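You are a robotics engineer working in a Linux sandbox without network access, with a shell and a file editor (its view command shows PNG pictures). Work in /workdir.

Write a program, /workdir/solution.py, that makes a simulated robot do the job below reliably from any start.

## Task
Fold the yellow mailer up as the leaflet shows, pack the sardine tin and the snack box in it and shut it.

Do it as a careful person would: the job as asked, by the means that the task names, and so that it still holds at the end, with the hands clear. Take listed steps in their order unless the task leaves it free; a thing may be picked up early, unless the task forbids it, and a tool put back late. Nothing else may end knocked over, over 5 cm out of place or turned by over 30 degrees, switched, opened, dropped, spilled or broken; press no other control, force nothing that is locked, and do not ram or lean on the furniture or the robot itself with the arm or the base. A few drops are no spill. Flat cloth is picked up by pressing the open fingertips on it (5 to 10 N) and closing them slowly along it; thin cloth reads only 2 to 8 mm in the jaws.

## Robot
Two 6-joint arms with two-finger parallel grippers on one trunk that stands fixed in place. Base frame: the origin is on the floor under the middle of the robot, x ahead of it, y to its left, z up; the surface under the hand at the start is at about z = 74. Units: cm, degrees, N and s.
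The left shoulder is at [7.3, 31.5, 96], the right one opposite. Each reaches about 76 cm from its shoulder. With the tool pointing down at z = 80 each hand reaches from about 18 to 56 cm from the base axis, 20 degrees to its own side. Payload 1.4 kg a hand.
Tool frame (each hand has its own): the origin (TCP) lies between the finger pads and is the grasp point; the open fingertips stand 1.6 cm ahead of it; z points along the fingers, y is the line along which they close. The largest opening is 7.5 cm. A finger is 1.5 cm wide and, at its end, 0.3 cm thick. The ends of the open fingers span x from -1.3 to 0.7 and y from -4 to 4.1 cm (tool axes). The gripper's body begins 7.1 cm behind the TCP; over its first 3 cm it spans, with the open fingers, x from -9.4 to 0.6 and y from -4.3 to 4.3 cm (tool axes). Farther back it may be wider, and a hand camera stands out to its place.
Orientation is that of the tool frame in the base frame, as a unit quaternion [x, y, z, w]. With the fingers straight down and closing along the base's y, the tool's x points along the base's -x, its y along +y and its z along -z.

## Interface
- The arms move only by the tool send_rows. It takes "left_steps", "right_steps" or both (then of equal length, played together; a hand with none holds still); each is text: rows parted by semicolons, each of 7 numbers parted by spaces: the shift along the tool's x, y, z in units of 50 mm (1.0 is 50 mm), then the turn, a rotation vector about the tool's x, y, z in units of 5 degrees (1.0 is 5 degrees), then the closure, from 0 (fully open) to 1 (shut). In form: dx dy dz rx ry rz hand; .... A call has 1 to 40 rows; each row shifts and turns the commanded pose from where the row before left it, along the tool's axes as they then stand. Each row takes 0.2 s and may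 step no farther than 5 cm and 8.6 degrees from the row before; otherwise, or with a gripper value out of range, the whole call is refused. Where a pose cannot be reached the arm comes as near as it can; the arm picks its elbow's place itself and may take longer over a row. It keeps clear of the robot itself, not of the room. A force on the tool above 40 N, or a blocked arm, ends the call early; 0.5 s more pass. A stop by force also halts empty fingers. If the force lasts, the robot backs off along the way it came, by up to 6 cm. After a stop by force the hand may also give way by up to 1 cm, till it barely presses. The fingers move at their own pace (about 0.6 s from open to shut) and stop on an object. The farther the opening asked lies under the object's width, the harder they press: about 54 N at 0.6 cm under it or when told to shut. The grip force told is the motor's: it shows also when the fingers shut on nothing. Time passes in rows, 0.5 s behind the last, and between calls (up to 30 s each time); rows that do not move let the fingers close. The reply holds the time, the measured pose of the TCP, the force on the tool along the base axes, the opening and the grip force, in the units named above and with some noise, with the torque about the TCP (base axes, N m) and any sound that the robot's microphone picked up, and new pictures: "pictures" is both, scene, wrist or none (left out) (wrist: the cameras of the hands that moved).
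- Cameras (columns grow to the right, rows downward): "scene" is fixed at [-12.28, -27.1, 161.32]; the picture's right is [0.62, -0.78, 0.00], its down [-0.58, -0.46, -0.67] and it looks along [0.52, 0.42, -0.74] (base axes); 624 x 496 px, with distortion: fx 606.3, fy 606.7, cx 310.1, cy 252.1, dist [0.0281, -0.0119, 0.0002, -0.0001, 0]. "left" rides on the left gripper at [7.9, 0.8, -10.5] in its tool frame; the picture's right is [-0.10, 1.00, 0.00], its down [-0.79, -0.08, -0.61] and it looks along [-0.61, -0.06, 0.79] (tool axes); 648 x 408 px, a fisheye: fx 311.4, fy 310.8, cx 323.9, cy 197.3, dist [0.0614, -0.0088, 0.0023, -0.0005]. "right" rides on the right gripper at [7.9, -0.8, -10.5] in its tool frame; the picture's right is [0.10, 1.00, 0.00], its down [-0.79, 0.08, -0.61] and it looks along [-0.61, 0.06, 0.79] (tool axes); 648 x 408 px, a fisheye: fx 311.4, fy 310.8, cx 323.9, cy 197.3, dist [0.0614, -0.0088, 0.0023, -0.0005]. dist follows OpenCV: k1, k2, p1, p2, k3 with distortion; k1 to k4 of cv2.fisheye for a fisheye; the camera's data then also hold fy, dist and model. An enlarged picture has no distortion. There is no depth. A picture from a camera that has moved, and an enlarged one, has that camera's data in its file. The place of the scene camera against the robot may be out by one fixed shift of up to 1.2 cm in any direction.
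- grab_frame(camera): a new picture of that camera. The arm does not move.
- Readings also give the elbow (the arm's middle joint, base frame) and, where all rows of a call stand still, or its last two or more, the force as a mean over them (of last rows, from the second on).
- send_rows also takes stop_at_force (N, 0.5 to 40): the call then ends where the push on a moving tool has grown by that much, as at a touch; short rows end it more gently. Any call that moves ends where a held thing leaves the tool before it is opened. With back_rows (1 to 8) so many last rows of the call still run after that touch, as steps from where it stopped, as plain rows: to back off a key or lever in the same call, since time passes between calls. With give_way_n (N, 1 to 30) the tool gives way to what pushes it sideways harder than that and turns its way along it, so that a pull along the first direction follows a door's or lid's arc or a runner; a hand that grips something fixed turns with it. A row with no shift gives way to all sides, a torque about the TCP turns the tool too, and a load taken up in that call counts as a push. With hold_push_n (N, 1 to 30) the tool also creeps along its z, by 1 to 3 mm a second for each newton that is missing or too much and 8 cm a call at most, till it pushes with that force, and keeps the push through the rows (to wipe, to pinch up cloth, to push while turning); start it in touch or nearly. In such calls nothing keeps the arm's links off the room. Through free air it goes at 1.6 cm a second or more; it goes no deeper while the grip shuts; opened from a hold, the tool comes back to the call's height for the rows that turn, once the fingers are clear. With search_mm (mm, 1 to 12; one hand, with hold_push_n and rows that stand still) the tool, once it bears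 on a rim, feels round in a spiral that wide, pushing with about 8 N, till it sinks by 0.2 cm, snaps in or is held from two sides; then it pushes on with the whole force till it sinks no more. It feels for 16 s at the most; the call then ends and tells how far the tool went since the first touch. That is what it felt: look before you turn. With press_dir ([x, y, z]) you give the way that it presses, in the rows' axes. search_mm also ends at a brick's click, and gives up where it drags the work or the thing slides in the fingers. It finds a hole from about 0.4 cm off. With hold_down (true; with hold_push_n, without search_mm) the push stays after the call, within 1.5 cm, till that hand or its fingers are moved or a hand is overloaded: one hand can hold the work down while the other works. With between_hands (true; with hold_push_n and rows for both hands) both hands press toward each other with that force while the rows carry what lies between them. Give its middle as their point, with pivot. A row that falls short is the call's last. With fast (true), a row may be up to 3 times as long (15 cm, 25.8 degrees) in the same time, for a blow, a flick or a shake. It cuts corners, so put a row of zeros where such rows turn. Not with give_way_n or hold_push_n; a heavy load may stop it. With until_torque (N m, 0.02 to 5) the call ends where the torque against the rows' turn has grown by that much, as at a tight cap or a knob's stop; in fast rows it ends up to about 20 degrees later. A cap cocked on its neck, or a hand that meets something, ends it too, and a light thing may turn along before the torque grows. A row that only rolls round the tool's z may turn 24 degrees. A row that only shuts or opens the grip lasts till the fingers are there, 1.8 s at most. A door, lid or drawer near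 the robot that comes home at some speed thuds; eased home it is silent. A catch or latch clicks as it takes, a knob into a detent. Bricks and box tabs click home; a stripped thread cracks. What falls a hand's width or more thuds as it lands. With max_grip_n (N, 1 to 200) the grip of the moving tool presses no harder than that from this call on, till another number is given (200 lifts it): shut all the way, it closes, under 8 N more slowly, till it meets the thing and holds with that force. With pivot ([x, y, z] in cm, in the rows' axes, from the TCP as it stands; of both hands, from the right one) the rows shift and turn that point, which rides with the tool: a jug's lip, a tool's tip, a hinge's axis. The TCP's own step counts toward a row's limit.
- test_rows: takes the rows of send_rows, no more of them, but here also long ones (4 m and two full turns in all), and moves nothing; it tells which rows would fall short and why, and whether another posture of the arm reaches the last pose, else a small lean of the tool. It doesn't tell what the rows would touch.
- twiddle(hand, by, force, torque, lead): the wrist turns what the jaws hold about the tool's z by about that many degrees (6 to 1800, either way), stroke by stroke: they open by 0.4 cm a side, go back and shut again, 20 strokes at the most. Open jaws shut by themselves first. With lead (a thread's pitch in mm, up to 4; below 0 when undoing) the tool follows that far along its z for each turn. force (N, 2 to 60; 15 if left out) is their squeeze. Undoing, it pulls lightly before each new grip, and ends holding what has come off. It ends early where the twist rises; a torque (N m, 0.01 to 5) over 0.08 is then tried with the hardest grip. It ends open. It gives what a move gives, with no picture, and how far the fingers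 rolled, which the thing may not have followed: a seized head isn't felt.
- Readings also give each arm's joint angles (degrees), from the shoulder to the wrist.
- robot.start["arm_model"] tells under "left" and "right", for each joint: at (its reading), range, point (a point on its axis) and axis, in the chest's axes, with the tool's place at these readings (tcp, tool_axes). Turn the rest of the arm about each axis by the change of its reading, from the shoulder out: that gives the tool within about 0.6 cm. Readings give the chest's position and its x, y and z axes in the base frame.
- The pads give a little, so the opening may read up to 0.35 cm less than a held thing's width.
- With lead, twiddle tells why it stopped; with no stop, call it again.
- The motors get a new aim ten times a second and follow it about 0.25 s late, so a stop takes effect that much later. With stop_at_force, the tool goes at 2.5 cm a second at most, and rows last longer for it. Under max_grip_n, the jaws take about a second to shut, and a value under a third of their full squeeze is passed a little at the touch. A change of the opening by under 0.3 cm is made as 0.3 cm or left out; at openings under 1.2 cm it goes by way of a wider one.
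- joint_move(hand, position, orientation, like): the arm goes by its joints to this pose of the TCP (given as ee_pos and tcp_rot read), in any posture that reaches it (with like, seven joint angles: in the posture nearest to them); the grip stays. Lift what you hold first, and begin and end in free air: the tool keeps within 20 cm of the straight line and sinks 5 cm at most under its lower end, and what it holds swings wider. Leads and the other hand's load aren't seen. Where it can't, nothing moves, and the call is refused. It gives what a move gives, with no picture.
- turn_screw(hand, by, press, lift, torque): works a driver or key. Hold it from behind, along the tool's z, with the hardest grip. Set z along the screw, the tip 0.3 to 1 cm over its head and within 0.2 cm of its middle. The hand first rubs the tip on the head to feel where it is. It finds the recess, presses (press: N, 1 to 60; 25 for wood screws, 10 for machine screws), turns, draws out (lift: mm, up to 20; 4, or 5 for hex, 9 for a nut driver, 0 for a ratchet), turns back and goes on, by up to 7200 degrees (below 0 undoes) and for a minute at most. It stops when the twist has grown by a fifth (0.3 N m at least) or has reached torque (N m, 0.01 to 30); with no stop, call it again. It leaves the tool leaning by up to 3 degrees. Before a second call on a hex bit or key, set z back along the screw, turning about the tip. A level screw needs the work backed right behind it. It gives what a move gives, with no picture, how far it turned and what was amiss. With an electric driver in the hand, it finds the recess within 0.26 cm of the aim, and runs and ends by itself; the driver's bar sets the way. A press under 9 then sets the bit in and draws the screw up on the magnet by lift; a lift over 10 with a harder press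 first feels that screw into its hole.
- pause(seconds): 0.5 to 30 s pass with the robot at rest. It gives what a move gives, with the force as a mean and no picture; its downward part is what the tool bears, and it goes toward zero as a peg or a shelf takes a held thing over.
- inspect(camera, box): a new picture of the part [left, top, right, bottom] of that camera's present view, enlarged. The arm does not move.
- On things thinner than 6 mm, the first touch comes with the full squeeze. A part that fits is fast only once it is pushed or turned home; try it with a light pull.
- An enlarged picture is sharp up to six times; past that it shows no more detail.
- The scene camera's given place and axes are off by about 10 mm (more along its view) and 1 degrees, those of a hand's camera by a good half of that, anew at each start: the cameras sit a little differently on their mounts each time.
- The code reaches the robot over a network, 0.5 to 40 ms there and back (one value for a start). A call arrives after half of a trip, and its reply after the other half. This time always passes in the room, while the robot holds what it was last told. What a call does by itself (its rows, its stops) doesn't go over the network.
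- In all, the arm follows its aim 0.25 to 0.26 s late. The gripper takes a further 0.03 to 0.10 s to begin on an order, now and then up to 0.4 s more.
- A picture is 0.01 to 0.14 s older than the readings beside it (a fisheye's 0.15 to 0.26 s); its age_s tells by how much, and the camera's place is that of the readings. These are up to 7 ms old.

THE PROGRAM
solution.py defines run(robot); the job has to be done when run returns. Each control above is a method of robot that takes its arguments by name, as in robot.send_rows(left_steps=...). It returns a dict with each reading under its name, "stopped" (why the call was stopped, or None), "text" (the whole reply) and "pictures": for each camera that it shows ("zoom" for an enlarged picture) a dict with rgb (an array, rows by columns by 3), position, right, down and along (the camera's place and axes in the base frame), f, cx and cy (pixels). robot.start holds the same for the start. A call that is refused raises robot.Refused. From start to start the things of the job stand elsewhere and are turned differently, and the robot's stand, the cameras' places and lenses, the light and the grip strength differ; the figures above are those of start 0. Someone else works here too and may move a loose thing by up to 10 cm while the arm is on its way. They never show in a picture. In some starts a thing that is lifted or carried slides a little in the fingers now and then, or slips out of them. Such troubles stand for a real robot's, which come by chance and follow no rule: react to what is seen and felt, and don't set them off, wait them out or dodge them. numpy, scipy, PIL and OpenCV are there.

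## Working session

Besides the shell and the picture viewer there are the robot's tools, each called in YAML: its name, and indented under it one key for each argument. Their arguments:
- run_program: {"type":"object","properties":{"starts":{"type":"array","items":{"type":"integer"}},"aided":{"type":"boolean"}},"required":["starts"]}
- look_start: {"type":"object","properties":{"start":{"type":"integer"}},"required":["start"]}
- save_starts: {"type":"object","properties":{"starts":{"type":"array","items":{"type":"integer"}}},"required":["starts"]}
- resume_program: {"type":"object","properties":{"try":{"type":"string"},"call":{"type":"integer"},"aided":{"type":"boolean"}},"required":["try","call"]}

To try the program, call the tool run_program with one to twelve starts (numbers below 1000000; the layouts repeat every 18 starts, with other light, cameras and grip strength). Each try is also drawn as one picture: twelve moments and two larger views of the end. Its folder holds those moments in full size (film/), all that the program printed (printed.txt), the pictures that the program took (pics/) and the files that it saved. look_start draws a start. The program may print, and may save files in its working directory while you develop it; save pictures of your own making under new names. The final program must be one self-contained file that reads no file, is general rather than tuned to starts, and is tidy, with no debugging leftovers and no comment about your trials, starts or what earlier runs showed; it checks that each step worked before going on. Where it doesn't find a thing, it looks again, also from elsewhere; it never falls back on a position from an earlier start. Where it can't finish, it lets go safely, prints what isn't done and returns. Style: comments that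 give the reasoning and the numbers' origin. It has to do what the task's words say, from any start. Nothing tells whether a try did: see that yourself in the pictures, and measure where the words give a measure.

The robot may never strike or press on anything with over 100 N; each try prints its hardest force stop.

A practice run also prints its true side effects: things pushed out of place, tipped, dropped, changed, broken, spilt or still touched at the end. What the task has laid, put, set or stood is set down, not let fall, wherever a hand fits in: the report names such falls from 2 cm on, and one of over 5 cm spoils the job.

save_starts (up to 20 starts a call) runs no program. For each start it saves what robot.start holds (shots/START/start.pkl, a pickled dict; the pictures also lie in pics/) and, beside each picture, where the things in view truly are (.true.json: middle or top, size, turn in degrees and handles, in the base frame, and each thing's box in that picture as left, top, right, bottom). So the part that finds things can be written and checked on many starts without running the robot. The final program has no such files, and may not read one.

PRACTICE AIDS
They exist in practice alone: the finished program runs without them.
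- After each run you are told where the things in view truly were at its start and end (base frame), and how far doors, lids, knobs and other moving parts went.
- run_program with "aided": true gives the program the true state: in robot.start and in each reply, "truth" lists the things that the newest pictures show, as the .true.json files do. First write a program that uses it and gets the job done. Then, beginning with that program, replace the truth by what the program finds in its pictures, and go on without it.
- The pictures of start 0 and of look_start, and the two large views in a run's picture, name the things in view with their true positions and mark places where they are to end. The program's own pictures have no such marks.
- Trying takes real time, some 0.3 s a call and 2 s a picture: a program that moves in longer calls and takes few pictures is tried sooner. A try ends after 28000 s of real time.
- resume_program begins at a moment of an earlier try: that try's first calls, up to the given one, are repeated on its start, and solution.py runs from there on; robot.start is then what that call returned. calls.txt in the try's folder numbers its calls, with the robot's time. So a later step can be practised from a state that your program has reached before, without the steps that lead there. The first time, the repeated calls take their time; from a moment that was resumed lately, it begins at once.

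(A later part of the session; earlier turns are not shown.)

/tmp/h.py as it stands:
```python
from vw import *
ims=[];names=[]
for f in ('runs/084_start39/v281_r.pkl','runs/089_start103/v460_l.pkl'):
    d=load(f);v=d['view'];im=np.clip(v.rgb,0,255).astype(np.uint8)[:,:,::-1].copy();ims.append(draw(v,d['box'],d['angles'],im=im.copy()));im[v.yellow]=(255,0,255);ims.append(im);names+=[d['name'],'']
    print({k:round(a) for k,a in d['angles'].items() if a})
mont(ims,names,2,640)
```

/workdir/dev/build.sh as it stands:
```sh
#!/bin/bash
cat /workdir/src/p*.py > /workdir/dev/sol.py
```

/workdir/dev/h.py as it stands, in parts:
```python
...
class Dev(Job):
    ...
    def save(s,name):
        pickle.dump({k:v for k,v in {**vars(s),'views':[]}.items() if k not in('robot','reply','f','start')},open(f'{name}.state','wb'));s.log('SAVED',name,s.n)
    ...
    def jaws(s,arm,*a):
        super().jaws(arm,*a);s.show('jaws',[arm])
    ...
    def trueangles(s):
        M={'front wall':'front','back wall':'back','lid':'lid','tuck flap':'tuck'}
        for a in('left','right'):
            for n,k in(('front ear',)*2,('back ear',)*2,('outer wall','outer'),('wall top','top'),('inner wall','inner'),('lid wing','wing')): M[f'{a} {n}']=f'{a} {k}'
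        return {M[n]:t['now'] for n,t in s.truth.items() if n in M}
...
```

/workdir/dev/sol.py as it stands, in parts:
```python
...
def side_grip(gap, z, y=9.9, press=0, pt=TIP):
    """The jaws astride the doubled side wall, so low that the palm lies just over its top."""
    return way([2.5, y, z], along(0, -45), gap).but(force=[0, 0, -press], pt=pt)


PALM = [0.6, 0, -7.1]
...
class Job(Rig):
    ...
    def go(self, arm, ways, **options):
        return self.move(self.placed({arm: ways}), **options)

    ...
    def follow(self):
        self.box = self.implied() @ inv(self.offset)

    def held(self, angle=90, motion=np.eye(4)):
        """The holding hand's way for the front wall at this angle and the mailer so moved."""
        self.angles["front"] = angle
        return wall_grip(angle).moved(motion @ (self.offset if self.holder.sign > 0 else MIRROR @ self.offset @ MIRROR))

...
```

View /tmp/v.png

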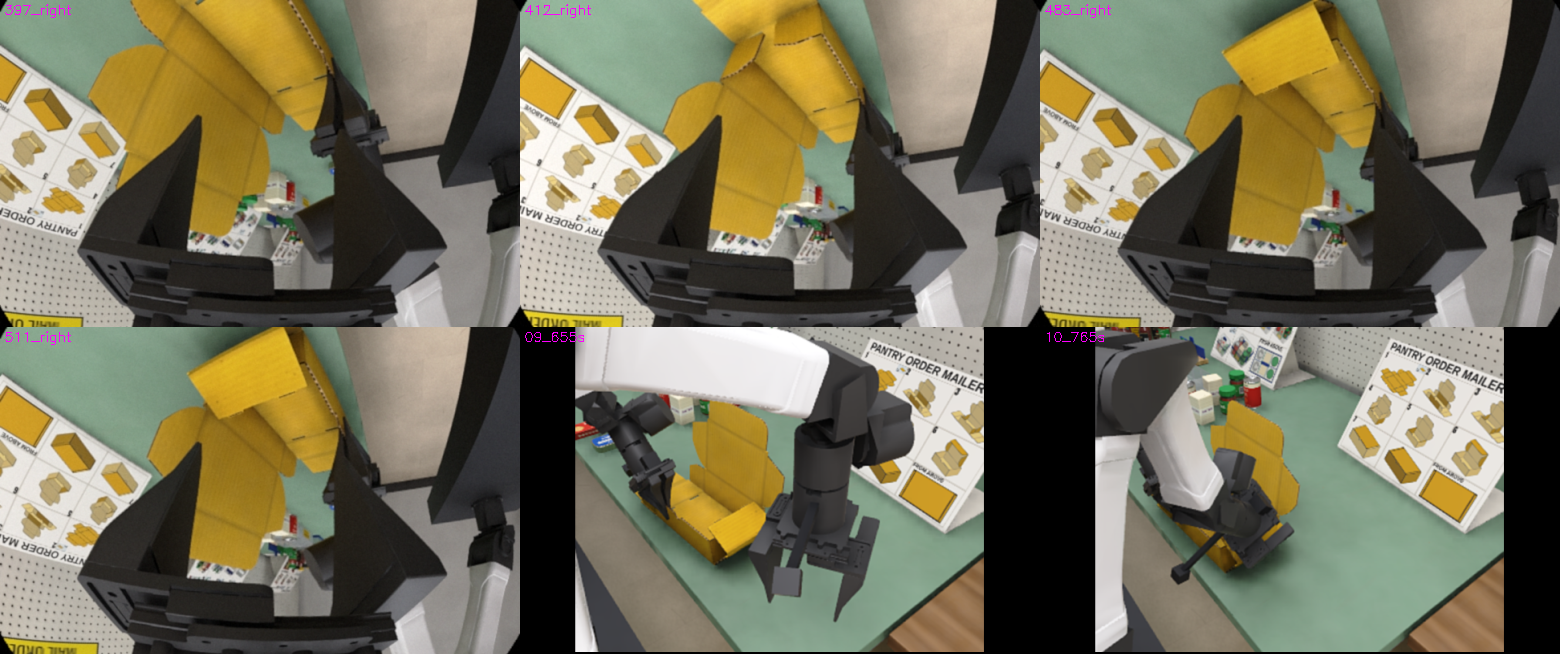

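run_program:
  starts: [121]
  aided: true

```text
start 121: the program ran to its end; ended at 611 s after 397 calls; force stops 0; side effects: mailer front is still touched; picture: runs/104_start121/film.png
truly, at the start (base frame, cm): yellow mailer middle [43.0, 4.7, 74.1], turned -115.0 degrees; sardine tin middle [59.8, 37.2, 75.0], turned -148.0 degrees; yellow mailer inside top [43.4, 4.5, 74.3], turned -115.0 degrees; snack box middle [44.6, -26.7, 75.0], turned 133.0 degrees; yellow mailer right inner wall middle [34.5, -13.9, 74.1], turned to 0.0 degrees (shut 90.0, open 0.0); yellow mailer right wall top middle [35.9, -10.8, 74.1], turned to 0.0 degrees (shut 90.0, open 0.0); yellow mailer right outer wall middle [37.4, -7.6, 74.1], turned to 0.0 degrees (shut 90.0, open 0.0); yellow mailer right front ear middle [29.4, -3.1, 74.1], turned to -0.0 degrees (shut 90.0, open 0.0); yellow mailer right back ear middle [46.0, -10.8, 74.1], turned to 0.0 degrees (shut 90.0, open 0.0); yellow mailer front wall middle [34.6, 8.5, 74.1], turned to 0.0 degrees (shut 90.0, open 0.0); yellow mailer right lid wing middle [55.1, -13.6, 74.1], turned to 0.0 degrees (shut 90.0, open 0.0); yellow mailer back wall middle [51.5, 0.8, 74.1], turned to -0.0 degrees (shut 90.0, open 0.0); yellow mailer lid middle [59.8, -3.1, 74.1], turned to -0.0 degrees (shut 90.0, open 0.0); yellow mailer left front ear middle [40.0, 20.1, 74.1], turned to -0.0 degrees (shut 90.0, open 0.0); yellow mailer left outer wall middle [48.7, 16.9, 74.1], turned to 0.0 degrees (shut 90.0, open 0.0); saltine stack middle [60.2, 48.2, 78.3], turned -83.0 degrees
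truly, at the end (base frame, cm): yellow mailer middle [42.4, 2.8, 74.2], turned -85.0 degrees; sardine tin middle [39.0, 47.5, 75.0], turned -179.0 degrees; yellow mailer inside top [42.8, 2.8, 74.4], turned -85.0 degrees; snack box middle [36.2, 58.5, 75.0], turned -178.0 degrees; yellow mailer front wall middle [36.2, 2.2, 77.4], turned to 89.2 degrees (shut 90.0, open 0.0); yellow mailer left front ear middle [35.0, 14.9, 77.1], turned to 0.2 degrees (shut 90.0, open 0.0); yellow mailer left outer wall middle [41.1, 16.2, 74.2], turned to 0.6 degrees (shut 90.0, open 0.0); yellow mailer back wall middle [48.6, 3.4, 77.4], turned to 87.9 degrees (shut 90.0, open 0.0); yellow mailer left wall top middle [40.8, 19.7, 74.2], turned to 1.2 degrees (shut 90.0, open 0.0); yellow mailer left back ear middle [47.5, 16.1, 77.1], turned to -1.1 degrees (shut 90.0, open 0.0); yellow mailer right front ear middle [39.9, -7.5, 77.4], turned to 89.5 degrees (shut 90.0, open 0.0); yellow mailer right inner wall middle [43.3, -6.8, 77.5], turned to 89.2 degrees (shut 90.0, open 0.0); yellow mailer lid middle [48.9, 3.5, 86.5], turned to 0.1 degrees (shut 90.0, open 0.0); yellow mailer right wall top middle [43.3, -7.1, 80.6], turned to 90.2 degrees (shut 90.0, open 0.0); yellow mailer left lid wing middle [47.9, 15.0, 86.5], turned to -0.1 degrees (shut 90.0, open 0.0); yellow mailer right outer wall middle [43.3, -7.5, 77.5], turned to 89.6 degrees (shut 90.0, open 0.0)
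truly, parts that move: yellow mailer right inner wall turns from 90 (shut) to 0 (open) degrees: 0 at the start, 0 to 111.4 on the way, 89.2 at the end; yellow mailer right wall top turns from 90 (shut) to 0 (open) degrees: 0 at the start, 0 to 91.2 on the way, 90.2 at the end; yellow mailer right outer wall turns from 90 (shut) to 0 (open) degrees: 0 at the start, 0 to 90.4 on the way, 89.6 at the end; yellow mailer right front ear turns from 90 (shut) to 0 (open) degrees: -0 at the start, -0 to 156.3 on the way, 89.5 at the end; yellow mailer right back ear turns from 90 (shut) to 0 (open) degrees: 0 at the start, -13 to 154.3 on the way, 89.5 at the end; yellow mailer front wall turns from 90 (shut) to 0 (open) degrees: 0 at the start, 0 to 116.3 on the way, 89.2 at the end; yellow mailer right lid wing turns from 90 (shut) to 0 (open) degrees: 0 at the start, 0 to 5.9 on the way, 5.8 at the end; yellow mailer back wall turns from 90 (shut) to 0 (open) degrees: -0 at the start, -0 to 142.2 on the way, 87.9 at the end
```

```bash
cd /workdir && W=175 dev/lg 104 121 357 | grep -v 'draw_side_over:13[12][0-9] t5[0-9]* R([0-9.]*,-2' | tail -32; for s in 106 107 108 109 110 111; do echo == $s; W=150 dev/lg 91 $s | grep -E 'lock_side|press:' | grep -v ' L(-[56]' | head -4; done
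```

```text
#368 lock_side:1333 t577 L(-6.0,3.8,2.8) o0.23 | BW83 FW87 rI82 rW6 rP76 dM(0.2,-0.2,-0)
#369 lock_side:1334 t579 R(3.2,-10.1,1.8)e(0.7,-0.2,0.6)F(-2,0,8) o0.9 | BW83 FW86 rI110 rW6 rP70 dM(0.7,-0.0,1)
#370 jaws t580 R(3.1,-10.0,1.8)e(0.6,-0.1,0.6)F(-1,-2,5) o0.86 | BW83 FW86 rI110 rW6 rP70 dM(0.8,-0.0,1)
#371 press:1329 t581 R(-3.5,-9.9,7.3)e(0.5,-0.0,0.7)F(-2,-1,18) o0.86 | BW83 FW86 rI110 rW6 rP70 dM(0.8,-0.0,1)
#372 press:1329 t582 R(-3.4,-9.9,7.2)e(0.6,0.0,0.6)F(-3,-2,24) o0.86 | BW83 FW86 rI110 rW6 rP70 dM(0.8,-0.0,1)
#373 press:1329 t584 R(-3.4,-9.7,7.2)e(0.6,0.2,0.6)F(-4,0,22) o1.36 | BW83 FW86 rI109 rW6 rP70 dM(0.8,-0.0,1)
#374 press:1329 t585 R(-3.6,-9.7,7.1)e(0.4,0.2,0.5)F(-3,-0,26) o1.36 | BW83 FW86 rI109 rW6 rP70 dM(0.8,-0.0,1)
#375 lock_side:1340 t586 R(3.1,-10.0,1.9)e(0.6,-0.1,0.3) o1.36 | BW83 FW86 rI109 rW6 rP70 dM(0.8,-0.0,1)
#376 lock_side:1333 t587 L(-6.0,3.8,2.8) o0.23 | BW83 FW84 rI106 rW6 rP69 dM(0.4,-0.2,1)
#377 lock_side:1334 t588 R(3.1,-10.2,1.8)e(0.6,-0.3,0.6)F(-4,-2,5) o0.86 | BW83 FW83 rI111 rW6 rP69 dM(0.8,-0.1,1)
#378 jaws t589 R(3.1,-10.2,1.8)e(0.6,-0.3,0.6)F(-3,-3,4) o0.9 | BW83 FW83 rI111 rW6 rP69 dM(0.8,-0.1,1)
#379 press:1329 t590 R(-3.6,-9.9,7.3)e(0.4,-0.0,0.7)F(-3,-3,17) o0.9 | BW83 FW83 rI111 rW6 rP69 dM(0.8,-0.1,1)
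#380 press:1329 t591 R(-3.6,-9.8,7.2)e(0.4,0.1,0.6)F(-3,-2,23) o0.9 | BW83 FW83 rI110 rW6 rP70 dM(0.8,-0.1,1)
#381 press:1329 t593 R(-3.5,-9.7,7.3)e(0.5,0.2,0.7)F(-4,-0,19) o1.4 | BW83 FW83 rI106 rW6 rP70 dM(0.8,-0.1,1)
#382 press:1329 t594 R(-3.8,-9.8,6.8)F(-2,0,26) o1.4 | BW83 FW83 rI106 rW6 rP70 dM(0.8,-0.1,1)
#383 lock_side:1340 t595 R(3.2,-10.0,1.9)e(0.7,-0.1,0.3) o1.4 | BW83 FW83 rI107 rW6 rP70 dM(0.8,-0.1,1)
#384 lock_side:1333 t596 L(-5.7,3.7,2.8)F(-6,3,4) o0.23 | BW83 FW88 rI106 rW6 rP69 dM(0.4,-0.4,-0)
#385 lock_side:1334 t597 R(3.2,-10.3,1.8)e(0.7,-0.4,0.6)F(-2,-2,6) o0.86 | BW83 FW88 rI108 rW6 rP72 dM(0.9,-0.0,1)
#386 jaws t598 R(3.3,-10.2,1.8)e(0.8,-0.3,0.6)F(-3,-1,6) o0.9 | BW83 FW88 rI108 rW6 rP72 dM(1.0,-0.0,1)
#387 press:1329 t599 R(-3.4,-9.9,7.2)e(0.6,0.0,0.6)F(-4,-2,16) o0.9 | BW83 FW88 rI108 rW6 rP72 dM(1.0,-0.0,1)
#388 press:1329 t600 R(-3.4,-9.8,7.1)e(0.6,0.1,0.5)F(-3,-1,24) o0.9 | BW84 FW88 rI106 rW6 rP74 dM(1.0,-0.0,1)
#389 press:1329 t602 R(-3.3,-9.6,7.1)e(0.7,0.3,0.5)F(-3,-1,19) o1.4 | BW87 FW88 rI98 rW6 rP81 dM(1.0,-0.0,1) heard: click, click
#390 press:1329 t603 R(-3.6,-9.7,6.5)e(0.4,0.2,-0.1)F(-1,1,26) o1.4 | BW88 FW88 rW6 dM(1.0,-0.0,1)
#391 lock_side:1340 t604 R(3.2,-10.2,1.7)e(0.7,-0.3,0.1) o1.4 | BW88 FW88 rW6 dM(1.0,-0.1,1)
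#392 jaws t605 R(3.2,-10.2,1.8)e(0.7,-0.3,0.2) o3.0 | BW88 FW88 rW6 dM(1.0,-0.1,1)
#393 roll_side:1300 t606 R(0.3,-10.2,8.9)e(0.3,-0.3,-0.1) o3.0 | BW88 FW88 rW6 dM(0.9,-0.1,1)
#394 roll_side:1301 t607 L(-5.2,3.7,2.8)e(0.7,-0.1,0.3) o0.23 | BW88 FW88 rW6 dM(1.0,-0.3,1)
#395 roll_side:1301 t608 L(-5.2,3.7,2.9)e(0.7,-0.2,0.3) o0.23 | BW88 FW89 rW6 dM(0.9,-0.3,-0)
#396 roll_side:1301 t609 L(-5.2,3.7,2.9)e(0.7,-0.2,0.3) o0.23 | BW88 FW89 rW6 dM(0.9,-0.3,-0)
#397 roll_side:1303 t611 R(-2.1,-27.1,13.9)F(-6,2,-1) o3.0 | BW88 FW89 dM(0.1,-0.2,-1)
SAVED 9 397
DONE
== 106
#406 lock_side:1309 t637 R(2.5,-9.9,1.4)F(-2,1,9) o0.84 | BW84 FW88 rI108 rW7 rP72 dM(0.2,0.2,1)
#408 press:1304 t639 R(-3.9,-9.9,7.1)e(0.1,0.0,0.5)F(-4,2,17) o0.9 | BW86 FW88 rI100 rW7 rP81 dM(0.2,0.2,1) heard: click, click
#409 press:1304 t640 R(-3.8,-9.8,7.1)e(0.2,0.1,0.5)F(-3,1,25) o0.92 | BW87 FW88 rI99 rW7 rP82 dM(0.2,0.2,1)
#410 press:1304 t642 R(-3.7,-9.7,7.0)e(0.3,0.2,0.4)F(-5,1,21) o1.41 | BW88 FW88 rW7 dM(0.2,0.2,1)
== 107
#411 lock_side:1309 t643 R(2.6,-10.0,1.6)e(0.1,-0.1,0.4)F(-2,1,7) o0.84 | BW83 FW87 rI110 rW3 rP70 dM(0.7,0.1,0)t1
#413 press:1304 t645 R(-3.8,-9.9,7.3)e(0.2,-0.0,0.7)F(-4,-0,23) o0.9 | BW83 FW87 rI105 rW3 rP76 dM(0.7,0.1,0)t1
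#414 press:1304 t646 R(-3.7,-10.0,7.1)e(0.4,-0.1,0.5)F(-4,2,27) o0.93 | BW86 FW87 rI98 rW3 rP82 dM(0.7,0.1,0) heard: click, click
#415 press:1304 t648 R(-3.6,-9.8,7.2)e(0.4,0.1,0.6)F(-6,-0,22) o1.41 | BW88 FW87 rW3 dM(0.7,0.1,0)
== 108
#367 lock_side:1309 t574 R(2.4,-10.2,1.6)e(-0.1,-0.3,0.4)F(-2,-1,8) o0.85 | BW83 FW87 rI111 rW6 rP69 dM(0.6,-0.0,-1)t1
#369 press:1304 t577 R(-4.0,-9.9,7.2)e(0.0,-0.0,0.6)F(-3,1,20) o0.92 | BW84 FW87 rI105 rW6 rP75 dM(0.6,-0.0,-1)t1
#370 press:1304 t578 R(-3.9,-9.8,7.0)e(0.1,0.1,0.4)F(-4,1,25) o0.92 | BW85 FW87 rI99 rW6 rP82 dM(0.6,-0.0,-1) heard: click, click
#371 press:1304 t579 R(-3.8,-9.7,7.0)e(0.2,0.2,0.4)F(-3,-1,20) o1.43 | BW88 FW87 rW6 dM(0.6,-0.0,-1)
== 109
#392 lock_side:1309 t608 R(2.2,-10.2,1.5)e(-0.3,-0.3,0.3)F(-3,-2,9) o0.86 | BW84 FW89 rI110 rW6 rP70 dM(0.0,-0.3,1)
#394 press:1304 t610 R(-4.1,-10.2,7.3)e(-0.1,-0.3,0.7)F(-6,-2,21) o0.92 | BW86 FW89 rI100 rW6 rP80 dM(0.0,-0.3,1) heard: click, click
#395 press:1304 t611 R(-4.0,-10.2,7.2)e(0.0,-0.3,0.6)F(-4,-1,26) o0.94 | BW88 FW89 rW6 dM(0.0,-0.3,1)
#396 press:1304 t612 R(-3.9,-10.1,7.2)e(0.1,-0.2,0.6)F(-5,-1,22) o1.44 | BW88 FW89 rW6 dM(0.0,-0.3,1)
== 110
#382 lock_side:1309 t590 R(2.4,-10.0,1.5)e(-0.1,-0.1,0.3)F(-3,-1,9) o0.85 | BW83 FW88 rI109 rW6 rP71 dM(0.6,0.1,1)t1
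#384 press:1304 t593 R(-3.9,-9.9,7.1)e(0.1,-0.0,0.5)F(-5,-2,21) o0.92 | BW87 FW87 rI99 rW6 rP81 dM(0.6,0.1,1) heard: click, click
#385 press:1304 t594 R(-3.9,-9.9,7.0)e(0.1,0.0,0.4)F(-7,-0,28) o0.92 | BW88 FW88 rW6 dM(0.6,0.1,2)
#386 press:1304 t595 R(-3.8,-9.6,7.1)e(0.2,0.3,0.5)F(-7,1,25) o1.42 | BW88 FW88 rW6 dM(0.6,0.1,2)
== 111
#383 lock_side:1309 t609 R(2.5,-10.0,1.5)e(-0.0,-0.1,0.3)F(-2,-1,8) o0.83 | BW84 FW87 rI112 rW6 rP69 dM(0.6,0.0,-0)t1
#385 press:1304 t611 R(-3.8,-10.1,7.2)e(0.2,-0.2,0.6)F(-4,-1,22) o0.93 | BW86 FW87 rI99 rW6 rP82 dM(0.6,0.0,-0) heard: click, click
#386 press:1304 t612 R(-3.7,-10.1,7.1)e(0.3,-0.2,0.5)F(-4,-1,26) o0.93 | BW88 FW86 rI93 rW6 dM(0.6,0.0,1)
#387 press:1304 t614 R(-3.6,-9.8,7.2)e(0.4,0.1,0.6)F(-4,-0,22) o1.44 | BW88 FW87 rW6 dM(0.5,0.0,1)
```

```bash
cd /workdir && grep SAVED runs/104_start121/log.txt | tail -3; cat > dev/exp.py <<'EOF'
from h import *
class X(Dev):
    def state(s):
        T=s.trueangles();a='right' if s.right not in s.locked else 'left'
        return super().state()+f" sum{T[a+' top']+T[a+' inner']:.1f} P{T[a+' top']:.1f} O{T[a+' outer']:.1f} g{s.reply[a+'_grasp_force']}"
    def lock_side(s,arm):
        s.save('lock')
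        def press(gap,force,grip):
            s.go(arm, side_grip(gap, 0.8, press=force, pt=PALM), step=0.3, still=2,max_grip_n=grip)
        s.follow();s.go(s.holder,s.held(87))
        s.go(arm, side_grip(0, 1.2), still=2, max_grip_n=200)
        s.jaws(arm,0,10)
        for g,f in((10,10),(10,17),(8,17),(6,17),(5,17),(4,17),(3,17),(2,17)): press(0,f,g)
        press(1.4,17,10);press(1.4,21,10)
        raise SystemError
def run(robot):
    X(robot,load=(104,8)).run(8,8)
EOF
dev/build.sh
```

```text
SAVED 7 326
SAVED 8 346
SAVED 9 397
```

resume_program:
  try: "104_start121"
  call: 346
  aided: true

```text
start 121: the program ran to its end; ended at 592 s after 33 calls; force stops 0; side effects: mailer front is still touched; mailer right roll is still touched; picture: runs/105_start121/film.png
truly, at the start (base frame, cm): yellow mailer middle [43.0, 4.7, 74.1], turned -115.0 degrees; sardine tin middle [59.8, 37.2, 75.0], turned -148.0 degrees; yellow mailer inside top [43.4, 4.5, 74.3], turned -115.0 degrees; snack box middle [44.6, -26.7, 75.0], turned 133.0 degrees; yellow mailer right inner wall middle [34.5, -13.9, 74.1], turned to 0.0 degrees (shut 90.0, open 0.0); yellow mailer right wall top middle [35.9, -10.8, 74.1], turned to 0.0 degrees (shut 90.0, open 0.0); yellow mailer right outer wall middle [37.4, -7.6, 74.1], turned to 0.0 degrees (shut 90.0, open 0.0); yellow mailer right front ear middle [29.4, -3.1, 74.1], turned to -0.0 degrees (shut 90.0, open 0.0); yellow mailer right back ear middle [46.0, -10.8, 74.1], turned to 0.0 degrees (shut 90.0, open 0.0); yellow mailer front wall middle [34.6, 8.5, 74.1], turned to 0.0 degrees (shut 90.0, open 0.0); yellow mailer right lid wing middle [55.1, -13.6, 74.1], turned to 0.0 degrees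 (shut 90.0, open 0.0); yellow mailer back wall middle [51.5, 0.8, 74.1], turned to -0.0 degrees (shut 90.0, open 0.0); yellow mailer lid middle [59.8, -3.1, 74.1], turned to -0.0 degrees (shut 90.0, open 0.0); yellow mailer left front ear middle [40.0, 20.1, 74.1], turned to -0.0 degrees (shut 90.0, open 0.0); yellow mailer left outer wall middle [48.7, 16.9, 74.1], turned to 0.0 degrees (shut 90.0, open 0.0); saltine stack middle [60.2, 48.2, 78.3], turned -83.0 degrees
truly, at the end (base frame, cm): yellow mailer middle [41.1, 2.6, 74.1], turned -85.0 degrees; sardine tin middle [39.0, 47.5, 75.0], turned -179.0 degrees; yellow mailer inside top [41.5, 2.7, 74.3], turned -85.0 degrees; snack box middle [36.2, 58.5, 75.0], turned -178.0 degrees; yellow mailer right inner wall middle [41.9, -6.9, 77.3], turned to 88.4 degrees (shut 90.0, open 0.0); yellow mailer right outer wall middle [42.0, -7.7, 77.3], turned to 89.8 degrees (shut 90.0, open 0.0); yellow mailer right back ear middle [45.5, -7.0, 77.3], turned to 89.6 degrees (shut 90.0, open 0.0); yellow mailer right wall top middle [42.0, -7.3, 80.4], turned to 91.0 degrees (shut 90.0, open 0.0); yellow mailer right front ear middle [38.4, -7.6, 77.3], turned to 89.6 degrees (shut 90.0, open 0.0); yellow mailer front wall middle [34.8, 2.1, 77.3], turned to 86.6 degrees (shut 90.0, open 0.0); yellow mailer left front ear middle [33.7, 14.8, 77.2], turned to 0.3 degrees (shut 90.0, open 0.0); yellow mailer left outer wall middle [39.9, 16.1, 74.2], turned to 0.7 degrees (shut 90.0, open 0.0); yellow mailer back wall middle [47.3, 3.2, 77.3], turned to 87.9 degrees (shut 90.0, open 0.0); yellow mailer right lid wing middle [48.4, -8.3, 86.5], turned to 5.8 degrees (shut 90.0, open 0.0); yellow mailer left wall top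 middle [39.6, 19.6, 74.2], turned to 1.1 degrees (shut 90.0, open 0.0); yellow mailer left back ear middle [46.2, 15.9, 77.2], turned to -1.1 degrees (shut 90.0, open 0.0)
truly, parts that move: yellow mailer right inner wall turns from 90 (shut) to 0 (open) degrees: 0 at the start, 0 to 109.3 on the way, 88.4 at the end; yellow mailer right wall top turns from 90 (shut) to 0 (open) degrees: 0 at the start, 0 to 91 on the way, 91 at the end; yellow mailer right outer wall turns from 90 (shut) to 0 (open) degrees: 0 at the start, 0 to 90.4 on the way, 89.8 at the end; yellow mailer right front ear turns from 90 (shut) to 0 (open) degrees: -0 at the start, -0 to 156.3 on the way, 89.6 at the end; yellow mailer right back ear turns from 90 (shut) to 0 (open) degrees: 0 at the start, -13 to 154.3 on the way, 89.6 at the end; yellow mailer front wall turns from 90 (shut) to 0 (open) degrees: 0 at the start, 0 to 116.3 on the way, 86.6 at the end; yellow mailer right lid wing turns from 90 (shut) to 0 (open) degrees: 0 at the start, 0 to 5.9 on the way, 5.8 at the end; yellow mailer back wall turns from 90 (shut) to 0 (open) degrees: -0 at the start, -0 to 142.2 on the way, 87.9 at the end
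```

```bash
cd /workdir && W=200 dev/lg 105 121 364 | head -22
```

```text
#364 draw_side_over:1323 t574 R(2.1,-6.0,2.8)e(-0.4,0.0,-0.2) o4.99 | BW83 FW86 rI61 rW6 rP79 dM(0.2,-0.1,1) sum140.5 P79.1 O88.1 g0.5
#365 draw_side_over:1323 t575 R(2.0,-6.9,1.6)e(-0.5,0.1,-0.3) o3.86 | BW83 FW86 rI74 rW6 rP78 dM(0.2,-0.1,1) sum152.2 P78.5 O88.4 g0.9
#366 roll_side:1295 t576 R(2.1,-9.3,1.4)e(-0.4,0.0,0.2)F(-3,-2,8) o3.28 | BW83 FW86 rI79 rW6 rP80 dM(0.2,-0.1,1) sum158.7 P79.9 O89.7 g1.4
SAVED lock 366
#367 lock_side:10 t578 L(-6.0,3.7,2.8) o0.23 | BW84 FW87 rI78 rW6 rP81 dM(0.2,-0.3,-1) sum158.4 P80.9 O90.1 g0.8
#368 lock_side:11 t579 R(2.4,-10.3,1.7)e(-0.1,-0.4,0.5)F(0,-1,6) o0.86 | BW84 FW87 rI109 rW6 rP71 dM(0.6,-0.3,0)t1 sum180.1 P70.8 O90.2 g46.4
#369 jaws t580 R(2.5,-10.3,1.7)e(0.0,-0.4,0.5)F(-2,-2,4) o0.9 | BW84 FW87 rI109 rW6 rP71 dM(0.6,-0.3,0)t1 sum180.1 P71.2 O89.9 g13.7
#370 press:9 t581 R(-4.0,-10.1,7.2)e(0.0,-0.2,0.6)F(-3,-2,20) o0.94 | BW87 FW87 rI100 rW6 rP80 dM(0.6,-0.3,0)t1 sum180.3 P80.5 O89.9 g11.5 heard: click, click
#371 press:9 t582 R(-3.9,-10.0,7.1)e(0.1,-0.1,0.5)F(-2,-2,26) o0.94 | BW88 FW87 rI98 rW6 rP83 dM(0.6,-0.3,0) sum180.4 P82.8 O90.0 g11.3
#372 press:9 t584 R(-3.8,-10.0,7.0)e(0.2,-0.1,0.4)F(-3,-2,26) o0.94 | BW88 FW87 rI94 rW6 rP86 dM(0.6,-0.3,0) sum180.4 P86.0 O89.9 g11.3
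#373 press:9 t585 R(-3.8,-10.0,7.0)e(0.2,-0.1,0.4)F(-3,-1,25) o0.94 | BW88 FW87 rW6 dM(0.6,-0.3,0) sum180.4 P90.7 O89.7 g6.2
#374 press:9 t586 R(-3.8,-10.0,7.0)e(0.2,-0.1,0.4)F(-3,-2,25) o0.94 | BW88 FW87 rW6 dM(0.6,-0.3,0) sum180.4 P90.7 O89.7 g6.6
#375 press:9 t587 R(-3.8,-10.0,7.0)e(0.2,-0.1,0.4)F(-2,-2,25) o0.94 | BW88 FW87 rW6 dM(0.6,-0.3,0) sum180.4 P90.7 O89.7 g6.2
#376 press:9 t588 R(-3.8,-10.0,7.0)e(0.2,-0.1,0.4)F(-2,-1,25) o0.94 | BW88 FW87 rW6 dM(0.6,-0.3,0) sum180.4 P90.7 O89.7 g6.5
#377 press:9 t589 R(-3.8,-10.0,7.0)e(0.2,-0.1,0.4)F(-5,-3,25) o0.94 | BW88 FW87 rW6 dM(0.6,-0.3,0) sum180.4 P90.7 O89.8 g5.8
#378 press:9 t591 R(-3.8,-9.8,7.0)e(0.2,0.1,0.4)F(-3,0,26) o1.44 | BW88 FW87 rW6 dM(0.6,-0.3,0) sum179.4 P90.9 O89.5 g0.1
#379 press:9 t592 R(-3.9,-9.8,6.8)F(-3,-0,27) o1.44 | BW88 FW87 rW6 dM(0.6,-0.3,0) sum179.4 P91.0 O89.8 g0.3
Traceback (most recent call last):
  File "/workdir/dev/exp.py", line 17, in run
    X(robot,load=(104,8)).run(8,8)
  File "/workdir/dev/h.py", line 24, in run
    if not s.attempt(name,f,*a): s.log('GAVE UP',name);break
```

```bash
cd /workdir && cat > dev/exp.py <<'EOF'
def run(robot):
    f=open('log.txt','w')
    for g in (10,8,7,6,5,4,2):
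        r=robot.send_rows(right_steps="0 0 0 0 0 0 1;0 0 0 0 0 0 1;0 0 0 0 0 0 1",max_grip_n=g)
        T={t['name'].replace('yellow mailer ',''):t.get('now') for t in r['truth']}
        print(g,r['right_grasp_force'],r['right_opening'],r['right_force'],T.get('right wall top'),T.get('right inner wall'),T.get('back wall'),'click' in r['text'],file=f,flush=True)
EOF
```

```text
(no output)
```

resume_program:
  try: "104_start121"
  call: 372
  aided: true

```text
start 121: the program ran to its end; ended at 590 s after 7 calls; force stops 0; side effects: mailer front is still touched; mailer right side is still touched; mailer right inner is still touched; mailer right roll is still touched; picture: runs/106_start121/film.png
truly, at the start (base frame, cm): yellow mailer middle [43.0, 4.7, 74.1], turned -115.0 degrees; sardine tin middle [59.8, 37.2, 75.0], turned -148.0 degrees; yellow mailer inside top [43.4, 4.5, 74.3], turned -115.0 degrees; snack box middle [44.6, -26.7, 75.0], turned 133.0 degrees; yellow mailer right inner wall middle [34.5, -13.9, 74.1], turned to 0.0 degrees (shut 90.0, open 0.0); yellow mailer right wall top middle [35.9, -10.8, 74.1], turned to 0.0 degrees (shut 90.0, open 0.0); yellow mailer right outer wall middle [37.4, -7.6, 74.1], turned to 0.0 degrees (shut 90.0, open 0.0); yellow mailer right front ear middle [29.4, -3.1, 74.1], turned to -0.0 degrees (shut 90.0, open 0.0); yellow mailer right back ear middle [46.0, -10.8, 74.1], turned to 0.0 degrees (shut 90.0, open 0.0); yellow mailer front wall middle [34.6, 8.5, 74.1], turned to 0.0 degrees (shut 90.0, open 0.0); yellow mailer right lid wing middle [55.1, -13.6, 74.1], turned to 0.0 degrees (shut 90.0, open 0.0); yellow mailer back wall middle [51.5, 0.8, 74.1], turned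 to -0.0 degrees (shut 90.0, open 0.0); yellow mailer lid middle [59.8, -3.1, 74.1], turned to -0.0 degrees (shut 90.0, open 0.0); yellow mailer left front ear middle [40.0, 20.1, 74.1], turned to -0.0 degrees (shut 90.0, open 0.0); yellow mailer left outer wall middle [48.7, 16.9, 74.1], turned to 0.0 degrees (shut 90.0, open 0.0); saltine stack middle [60.2, 48.2, 78.3], turned -83.0 degrees
truly, at the end (base frame, cm): yellow mailer middle [41.2, 2.8, 74.2], turned -85.0 degrees; yellow mailer inside top [41.6, 2.8, 74.3], turned -85.0 degrees; yellow mailer right outer wall middle [42.0, -7.5, 77.3], turned to 90.0 degrees (shut 90.0, open 0.0); yellow mailer right inner wall middle [42.0, -6.9, 77.6], turned to 109.8 degrees (shut 90.0, open 0.0); yellow mailer right back ear middle [45.8, -6.9, 77.5], turned to 89.6 degrees (shut 90.0, open 0.0); yellow mailer right wall top middle [42.0, -7.2, 80.6], turned to 70.3 degrees (shut 90.0, open 0.0); yellow mailer right front ear middle [38.4, -7.5, 77.4], turned to 89.6 degrees (shut 90.0, open 0.0); yellow mailer front wall middle [34.8, 2.3, 77.3], turned to 86.1 degrees (shut 90.0, open 0.0); yellow mailer left front ear middle [33.8, 15.0, 77.2], turned to 0.3 degrees (shut 90.0, open 0.0); yellow mailer left outer wall middle [40.1, 16.3, 74.2], turned to 0.7 degrees (shut 90.0, open 0.0); yellow mailer back wall middle [47.7, 3.3, 77.3], turned to 83.2 degrees (shut 90.0, open 0.0); yellow mailer right lid wing middle [49.4, -8.1, 86.5], turned to 5.8 degrees (shut 90.0, open 0.0); yellow mailer left wall top middle [39.8, 19.7, 74.2], turned to 1.2 degrees (shut 90.0, open 0.0); yellow mailer left back ear middle [46.7, 16.0, 77.2], turned to -1.1 degrees (shut 90.0, open 0.0); yellow mailer lid middle [48.7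, 3.4, 86.4], turned to 0.2 degrees (shut 90.0, open 0.0); yellow mailer left inner wall middle [39.5, 23.2, 74.4], turned to 1.0 degrees (shut 90.0, open 0.0)
truly, parts that move: yellow mailer right inner wall turns from 90 (shut) to 0 (open) degrees: 0 at the start, 0 to 110.5 on the way, 109.8 at the end; yellow mailer right wall top turns from 90 (shut) to 0 (open) degrees: 0 at the start, 0 to 76.7 on the way, 70.3 at the end; yellow mailer right outer wall turns from 90 (shut) to 0 (open) degrees: 0 at the start, 0 to 90.4 on the way, 90 at the end; yellow mailer right front ear turns from 90 (shut) to 0 (open) degrees: -0 at the start, -0 to 90.1 on the way, 89.6 at the end; yellow mailer right back ear turns from 90 (shut) to 0 (open) degrees: 0 at the start, 0 to 91.7 on the way, 89.6 at the end; yellow mailer front wall turns from 90 (shut) to 0 (open) degrees: 0 at the start, 0 to 88.4 on the way, 86.1 at the end; yellow mailer right lid wing turns from 90 (shut) to 0 (open) degrees: 0 at the start, 0 to 5.8 on the way, 5.8 at the end; yellow mailer back wall turns from 90 (shut) to 0 (open) degrees: -0 at the start, -0 to 92.2 on the way, 83.2 at the end
```

```bash
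cd /workdir && cat runs/106_start121/log.txt
```

```text
10 40.2 0.86 [-3.5, -1.8, 24.7] 70.0 110.0 83.2 False
8 40.5 0.86 [-3.4, -1.9, 23.6] 70.1 110.0 83.2 False
7 39.9 0.86 [-3.1, -2.2, 24.6] 70.2 109.9 83.2 False
6 40.1 0.86 [-3.3, -2.2, 24.5] 70.2 109.9 83.2 False
5 40.6 0.86 [-2.7, -1.0, 24.8] 70.2 109.8 83.2 False
4 39.8 0.86 [-3.2, -1.9, 24.3] 70.3 109.8 83.2 False
2 40.3 0.86 [-2.8, -2.1, 24.3] 70.3 109.8 83.2 False
```

```bash
cd /workdir && cat > dev/exp.py <<'EOF'
def run(robot):
    f=open('log.txt','w')
    def go(gap,g,n=3):
        r=robot.send_rows(right_steps=";".join([f"0 0 0 0 0 0 {1-gap/7.5}"]*n),max_grip_n=g)
        T={t['name'].replace('yellow mailer ',''):t.get('now') for t in r['truth']}
        print(gap,g,n,'t',r['time'],r['right_grasp_force'],r['right_opening'],r['right_force'],T.get('right wall top'),T.get('right inner wall'),T.get('back wall'),'click' in r['text'],r['stopped'],file=f,flush=True)
    go(0,6);go(0,200);go(0,10,1);go(0,10,1);go(0,200);go(0,6,1);go(0,6,1)
    for k in range(4):
        go(1.4,200);go(0,200,4);go(0,6,1);go(0,6,1);go(0,6,3)
    go(0,200);go(.85,200,1);go(.85,200,3);go(1.3,200,1);go(0,7,1);go(0,7,1);go(0,7,3)
EOF
```

```text
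(no output)
```

resume_program:
  try: "104_start121"
  call: 372
  aided: true

```text
start 121: the program ran to its end; ended at 619 s after 34 calls; force stops 0; side effects: mailer front is still touched; mailer right side is still touched; mailer right inner is still touched; mailer right roll is still touched; picture: runs/107_start121/film.png
truly, at the start (base frame, cm): yellow mailer middle [43.0, 4.7, 74.1], turned -115.0 degrees; sardine tin middle [59.8, 37.2, 75.0], turned -148.0 degrees; yellow mailer inside top [43.4, 4.5, 74.3], turned -115.0 degrees; snack box middle [44.6, -26.7, 75.0], turned 133.0 degrees; yellow mailer right inner wall middle [34.5, -13.9, 74.1], turned to 0.0 degrees (shut 90.0, open 0.0); yellow mailer right wall top middle [35.9, -10.8, 74.1], turned to 0.0 degrees (shut 90.0, open 0.0); yellow mailer right outer wall middle [37.4, -7.6, 74.1], turned to 0.0 degrees (shut 90.0, open 0.0); yellow mailer right front ear middle [29.4, -3.1, 74.1], turned to -0.0 degrees (shut 90.0, open 0.0); yellow mailer right back ear middle [46.0, -10.8, 74.1], turned to 0.0 degrees (shut 90.0, open 0.0); yellow mailer front wall middle [34.6, 8.5, 74.1], turned to 0.0 degrees (shut 90.0, open 0.0); yellow mailer right lid wing middle [55.1, -13.6, 74.1], turned to 0.0 degrees (shut 90.0, open 0.0); yellow mailer back wall middle [51.5, 0.8, 74.1], turned to -0.0 degrees (shut 90.0, open 0.0); yellow mailer lid middle [59.8, -3.1, 74.1], turned to -0.0 degrees (shut 90.0, open 0.0); yellow mailer left front ear middle [40.0, 20.1, 74.1], turned to -0.0 degrees (shut 90.0, open 0.0); yellow mailer left outer wall middle [48.7, 16.9, 74.1], turned to 0.0 degrees (shut 90.0, open 0.0); saltine stack middle [60.2, 48.2, 78.3], turned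 -83.0 degrees
truly, at the end (base frame, cm): yellow mailer middle [41.2, 2.7, 74.1], turned -85.0 degrees; yellow mailer inside top [41.6, 2.8, 74.3], turned -85.0 degrees; yellow mailer right inner wall middle [42.0, -6.9, 77.3], turned to 88.0 degrees (shut 90.0, open 0.0); yellow mailer right outer wall middle [42.1, -7.5, 77.3], turned to 90.4 degrees (shut 90.0, open 0.0); yellow mailer right back ear middle [45.5, -6.9, 77.3], turned to 90.0 degrees (shut 90.0, open 0.0); yellow mailer right wall top middle [42.0, -7.2, 80.4], turned to 92.4 degrees (shut 90.0, open 0.0); yellow mailer right front ear middle [38.4, -7.5, 77.3], turned to 90.0 degrees (shut 90.0, open 0.0); yellow mailer front wall middle [34.9, 2.2, 77.3], turned to 86.2 degrees (shut 90.0, open 0.0); yellow mailer left front ear middle [33.9, 14.9, 77.2], turned to 0.2 degrees (shut 90.0, open 0.0); yellow mailer left outer wall middle [40.2, 16.2, 74.2], turned to 0.6 degrees (shut 90.0, open 0.0); yellow mailer right lid wing middle [48.5, -8.2, 86.5], turned to 5.8 degrees (shut 90.0, open 0.0); yellow mailer back wall middle [47.5, 3.2, 77.3], turned to 87.9 degrees (shut 90.0, open 0.0); yellow mailer left wall top middle [39.9, 19.7, 74.2], turned to 1.2 degrees (shut 90.0, open 0.0); yellow mailer left back ear middle [46.5, 15.9, 77.2], turned to -1.1 degrees (shut 90.0, open 0.0); yellow mailer lid middle [47.8, 3.3, 86.4], turned to 0.2 degrees (shut 90.0, open 0.0); yellow mailer left lid wing middle [46.9, 14.8, 86.5], turned to -0.1 degrees (shut 90.0, open 0.0)
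truly, parts that move: yellow mailer right inner wall turns from 90 (shut) to 0 (open) degrees: 0 at the start, 0 to 112 on the way, 88 at the end; yellow mailer right wall top turns from 90 (shut) to 0 (open) degrees: 0 at the start, 0 to 92.4 on the way, 92.4 at the end; yellow mailer right outer wall turns from 90 (shut) to 0 (open) degrees: 0 at the start, 0 to 90.4 on the way, 90.4 at the end; yellow mailer right front ear turns from 90 (shut) to 0 (open) degrees: -0 at the start, -0 to 90 on the way, 90 at the end; yellow mailer right back ear turns from 90 (shut) to 0 (open) degrees: 0 at the start, 0 to 90 on the way, 90 at the end; yellow mailer front wall turns from 90 (shut) to 0 (open) degrees: 0 at the start, 0 to 86.2 on the way, 86.2 at the end; yellow mailer right lid wing turns from 90 (shut) to 0 (open) degrees: 0 at the start, 0 to 5.8 on the way, 5.8 at the end; yellow mailer back wall turns from 90 (shut) to 0 (open) degrees: -0 at the start, -0 to 87.9 on the way, 87.9 at the end
```

```bash
cd /workdir && cat runs/107_start121/log.txt
```

```text
0 6 3 t 583.5 40.2 0.86 [-3.5, -1.8, 24.7] 70.0 110.0 83.2 False None
0 200 3 t 584.6 40.5 0.86 [-3.4, -1.9, 23.6] 70.1 110.0 83.2 False None
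0 10 1 t 585.4 39.9 0.86 [-3.1, -2.2, 24.6] 70.1 109.9 83.2 False None
0 10 1 t 586.1 40.1 0.86 [-3.3, -2.2, 24.5] 70.2 109.9 83.2 False None
0 200 3 t 587.2 40.6 0.86 [-2.8, -1.0, 24.8] 70.2 109.9 83.2 False None
0 6 1 t 588.0 39.7 0.86 [-3.2, -2.5, 23.7] 70.2 109.8 83.2 False None
0 6 1 t 588.7 40.3 0.86 [-2.8, -2.1, 24.2] 70.3 109.8 83.2 False None
1.4 200 3 t 590.1 0.2 1.36 [-4.6, -0.4, 23.3] 69.9 108.7 83.3 False None
0 200 4 t 591.6 55.2 0.86 [-3.8, -1.3, 24.1] 68.0 112.0 83.3 False None
0 6 1 t 592.9 8.4 0.9 [-3.1, -1.2, 23.4] 71.2 108.9 83.3 False None
0 6 1 t 593.6 9.0 0.9 [-3.6, -1.0, 23.2] 71.9 108.2 83.3 False None
0 6 3 t 594.8 9.5 0.94 [-3.4, -0.8, 23.3] 72.7 107.4 83.4 False None
1.4 200 3 t 596.1 0.3 1.4 [-3.4, -0.2, 22.6] 91.0 89.4 87.8 True None
0 200 4 t 598.1 54.8 0.86 [-4.5, -0.9, 22.1] 91.3 89.2 87.8 False None
0 6 1 t 599.3 8.8 0.94 [-3.7, -0.2, 21.3] 91.3 89.1 87.8 False None
0 6 1 t 600.1 9.0 0.94 [-3.1, 0.1, 21.1] 91.3 89.1 87.8 False None
0 6 3 t 601.2 9.3 0.94 [-3.3, 0.9, 22.0] 91.3 89.1 87.8 False None
1.4 200 3 t 602.4 0.5 1.44 [-3.6, 0.6, 21.9] 91.2 88.2 87.9 False None
0 200 4 t 603.9 54.9 0.86 [-3.4, -1.3, 21.4] 91.8 88.7 87.9 False None
0 6 1 t 605.2 8.7 0.94 [-2.9, 0.5, 22.0] 91.8 88.7 87.9 False None
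0 6 1 t 605.9 8.5 0.94 [-3.4, -1.1, 21.3] 91.8 88.7 87.9 False None
0 6 3 t 607.1 9.0 0.94 [-3.2, -0.1, 21.2] 91.8 88.7 87.9 False None
1.4 200 3 t 608.4 0.7 1.44 [-2.3, -0.1, 21.1] 91.5 87.9 87.9 False None
0 200 4 t 610.0 55.6 0.86 [-3.0, -1.2, 23.1] 92.0 88.5 87.9 False None
0 6 1 t 610.7 8.7 0.94 [-2.9, -0.3, 21.6] 92.0 88.4 87.9 False None
0 6 1 t 611.4 8.8 0.94 [-2.6, 0.1, 21.5] 92.0 88.4 87.9 False None
0 6 3 t 612.6 9.2 0.94 [-2.3, -0.5, 22.3] 92.0 88.4 87.9 False None
0 200 3 t 613.7 54.6 0.86 [-1.6, -1.9, 21.8] 91.6 88.9 87.9 False None
0.85 200 1 t 614.5 54.8 0.86 [-1.8, -1.1, 21.0] 91.6 88.9 87.9 False None
0.85 200 3 t 615.6 54.9 0.86 [-2.6, -1.1, 21.1] 91.6 88.9 87.9 False None
1.3 200 1 t 616.6 0.6 1.29 [-2.2, 0.1, 21.9] 91.4 87.9 87.9 False None
0 7 1 t 617.5 26.3 0.9 [-3.4, -1.7, 22.1] 92.4 88.0 87.9 False None
0 7 1 t 618.3 26.3 0.9 [-2.7, -1.3, 21.9] 92.4 88.0 87.9 False None
0 7 3 t 619.4 26.1 0.9 [-2.7, -1.1, 22.4] 92.4 88.0 87.9 False None
```

```bash
cd /workdir && cat > dev/exp.py <<'EOF'
import numpy as np
from scipy.spatial.transform import Rotation
def run(robot):
    f=open('log.txt','w')
    R=Rotation.from_quat(robot.start['right_tcp_rot']).as_matrix()
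    def go(gap,g,n=3,dz=0):
        d=R.T@[0,0,dz]/5/n
        r=robot.send_rows(right_steps=";".join([f"{d[0]} {d[1]} {d[2]} 0 0 0 {1-gap/7.5}"]*n),max_grip_n=g)
        T={t['name'].replace('yellow mailer ',''):t.get('now') for t in r['truth']}
        print(gap,g,n,dz,'t',r['time'],r['right_grasp_force'],r['right_opening'],r['right_force'],T.get('right wall top'),T.get('right inner wall'),T.get('back wall'),'click' in r['text'],r['stopped'],file=f,flush=True)
    go(0,200,3,1.8);go(1.4,200);go(0,200,4);go(0,3,1);go(0,3,1)
    for k in range(7): go(0,3,2,-.4)
    for k in range(6):
        go(1.4,200);go(0,200,1+k%2*2);go(0,3,1);go(0,3,1)
EOF
```

```text
(no output)
```

resume_program:
  try: "104_start121"
  call: 372
  aided: true

```text
start 121: the program ran to its end; ended at 623 s after 36 calls; force stops 0; side effects: mailer front is still touched; mailer right side is still touched; mailer right inner is still touched; mailer right roll is still touched; picture: runs/108_start121/film.png
truly, at the start (base frame, cm): yellow mailer middle [43.0, 4.7, 74.1], turned -115.0 degrees; sardine tin middle [59.8, 37.2, 75.0], turned -148.0 degrees; yellow mailer inside top [43.4, 4.5, 74.3], turned -115.0 degrees; snack box middle [44.6, -26.7, 75.0], turned 133.0 degrees; yellow mailer right inner wall middle [34.5, -13.9, 74.1], turned to 0.0 degrees (shut 90.0, open 0.0); yellow mailer right wall top middle [35.9, -10.8, 74.1], turned to 0.0 degrees (shut 90.0, open 0.0); yellow mailer right outer wall middle [37.4, -7.6, 74.1], turned to 0.0 degrees (shut 90.0, open 0.0); yellow mailer right front ear middle [29.4, -3.1, 74.1], turned to -0.0 degrees (shut 90.0, open 0.0); yellow mailer right back ear middle [46.0, -10.8, 74.1], turned to 0.0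 degrees (shut 90.0, open 0.0); yellow mailer front wall middle [34.6, 8.5, 74.1], turned to 0.0 degrees (shut 90.0, open 0.0); yellow mailer right lid wing middle [55.1, -13.6, 74.1], turned to 0.0 degrees (shut 90.0, open 0.0); yellow mailer back wall middle [51.5, 0.8, 74.1], turned to -0.0 degrees (shut 90.0, open 0.0); yellow mailer lid middle [59.8, -3.1, 74.1], turned to -0.0 degrees (shut 90.0, open 0.0); yellow mailer left front ear middle [40.0, 20.1, 74.1], turned to -0.0 degrees (shut 90.0, open 0.0); yellow mailer left outer wall middle [48.7, 16.9, 74.1], turned to 0.0 degrees (shut 90.0, open 0.0); saltine stack middle [60.2, 48.2, 78.3], turned -83.0 degrees
truly, at the end (base frame, cm): yellow mailer middle [41.2, 2.8, 74.1], turned -85.0 degrees; yellow mailer inside top [41.6, 2.8, 74.3], turned -85.0 degrees; yellow mailer right inner wall middle [42.1, -6.9, 77.3], turned to 86.4 degrees (shut 90.0, open 0.0); yellow mailer right outer wall middle [42.2, -7.5, 77.3], turned to 90.3 degrees (shut 90.0, open 0.0); yellow mailer right back ear middle [45.6, -6.9, 77.3], turned to 89.8 degrees (shut 90.0, open 0.0); yellow mailer right wall top middle [42.1, -7.2, 80.4], turned to 94.0 degrees (shut 90.0, open 0.0); yellow mailer right front ear middle [38.5, -7.5, 77.3], turned to 89.8 degrees (shut 90.0, open 0.0); yellow mailer front wall middle [34.9, 2.2, 77.3], turned to 86.3 degrees (shut 90.0, open 0.0); yellow mailer left front ear middle [33.8, 14.9, 77.2], turned to 0.2 degrees (shut 90.0, open 0.0); yellow mailer right lid wing middle [48.6, -8.2, 86.5], turned to 5.8 degrees (shut 90.0, open 0.0); yellow mailer back wall middle [47.5, 3.3, 77.3], turned to 87.9 degrees (shut 90.0, open 0.0); yellow mailer left outer wall middle [40.0,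 16.2, 74.2], turned to 0.6 degrees (shut 90.0, open 0.0); yellow mailer left wall top middle [39.7, 19.7, 74.2], turned to 1.2 degrees (shut 90.0, open 0.0); yellow mailer lid middle [47.8, 3.3, 86.4], turned to 0.2 degrees (shut 90.0, open 0.0); yellow mailer left back ear middle [46.4, 16.0, 77.2], turned to -1.1 degrees (shut 90.0, open 0.0); yellow mailer left lid wing middle [46.7, 14.8, 86.5], turned to -0.1 degrees (shut 90.0, open 0.0)
truly, parts that move: yellow mailer right inner wall turns from 90 (shut) to 0 (open) degrees: 0 at the start, 0 to 111.3 on the way, 86.4 at the end; yellow mailer right wall top turns from 90 (shut) to 0 (open) degrees: 0 at the start, 0 to 94 on the way, 94 at the end; yellow mailer right outer wall turns from 90 (shut) to 0 (open) degrees: 0 at the start, 0 to 90.4 on the way, 90.3 at the end; yellow mailer right front ear turns from 90 (shut) to 0 (open) degrees: -0 at the start, -0 to 90 on the way, 89.8 at the end; yellow mailer right back ear turns from 90 (shut) to 0 (open) degrees: 0 at the start, 0 to 90 on the way, 89.8 at the end; yellow mailer front wall turns from 90 (shut) to 0 (open) degrees: 0 at the start, 0 to 86.4 on the way, 86.3 at the end; yellow mailer right lid wing turns from 90 (shut) to 0 (open) degrees: 0 at the start, 0 to 5.8 on the way, 5.8 at the end; yellow mailer back wall turns from 90 (shut) to 0 (open) degrees: -0 at the start, -0 to 87.9 on the way, 87.9 at the end
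```

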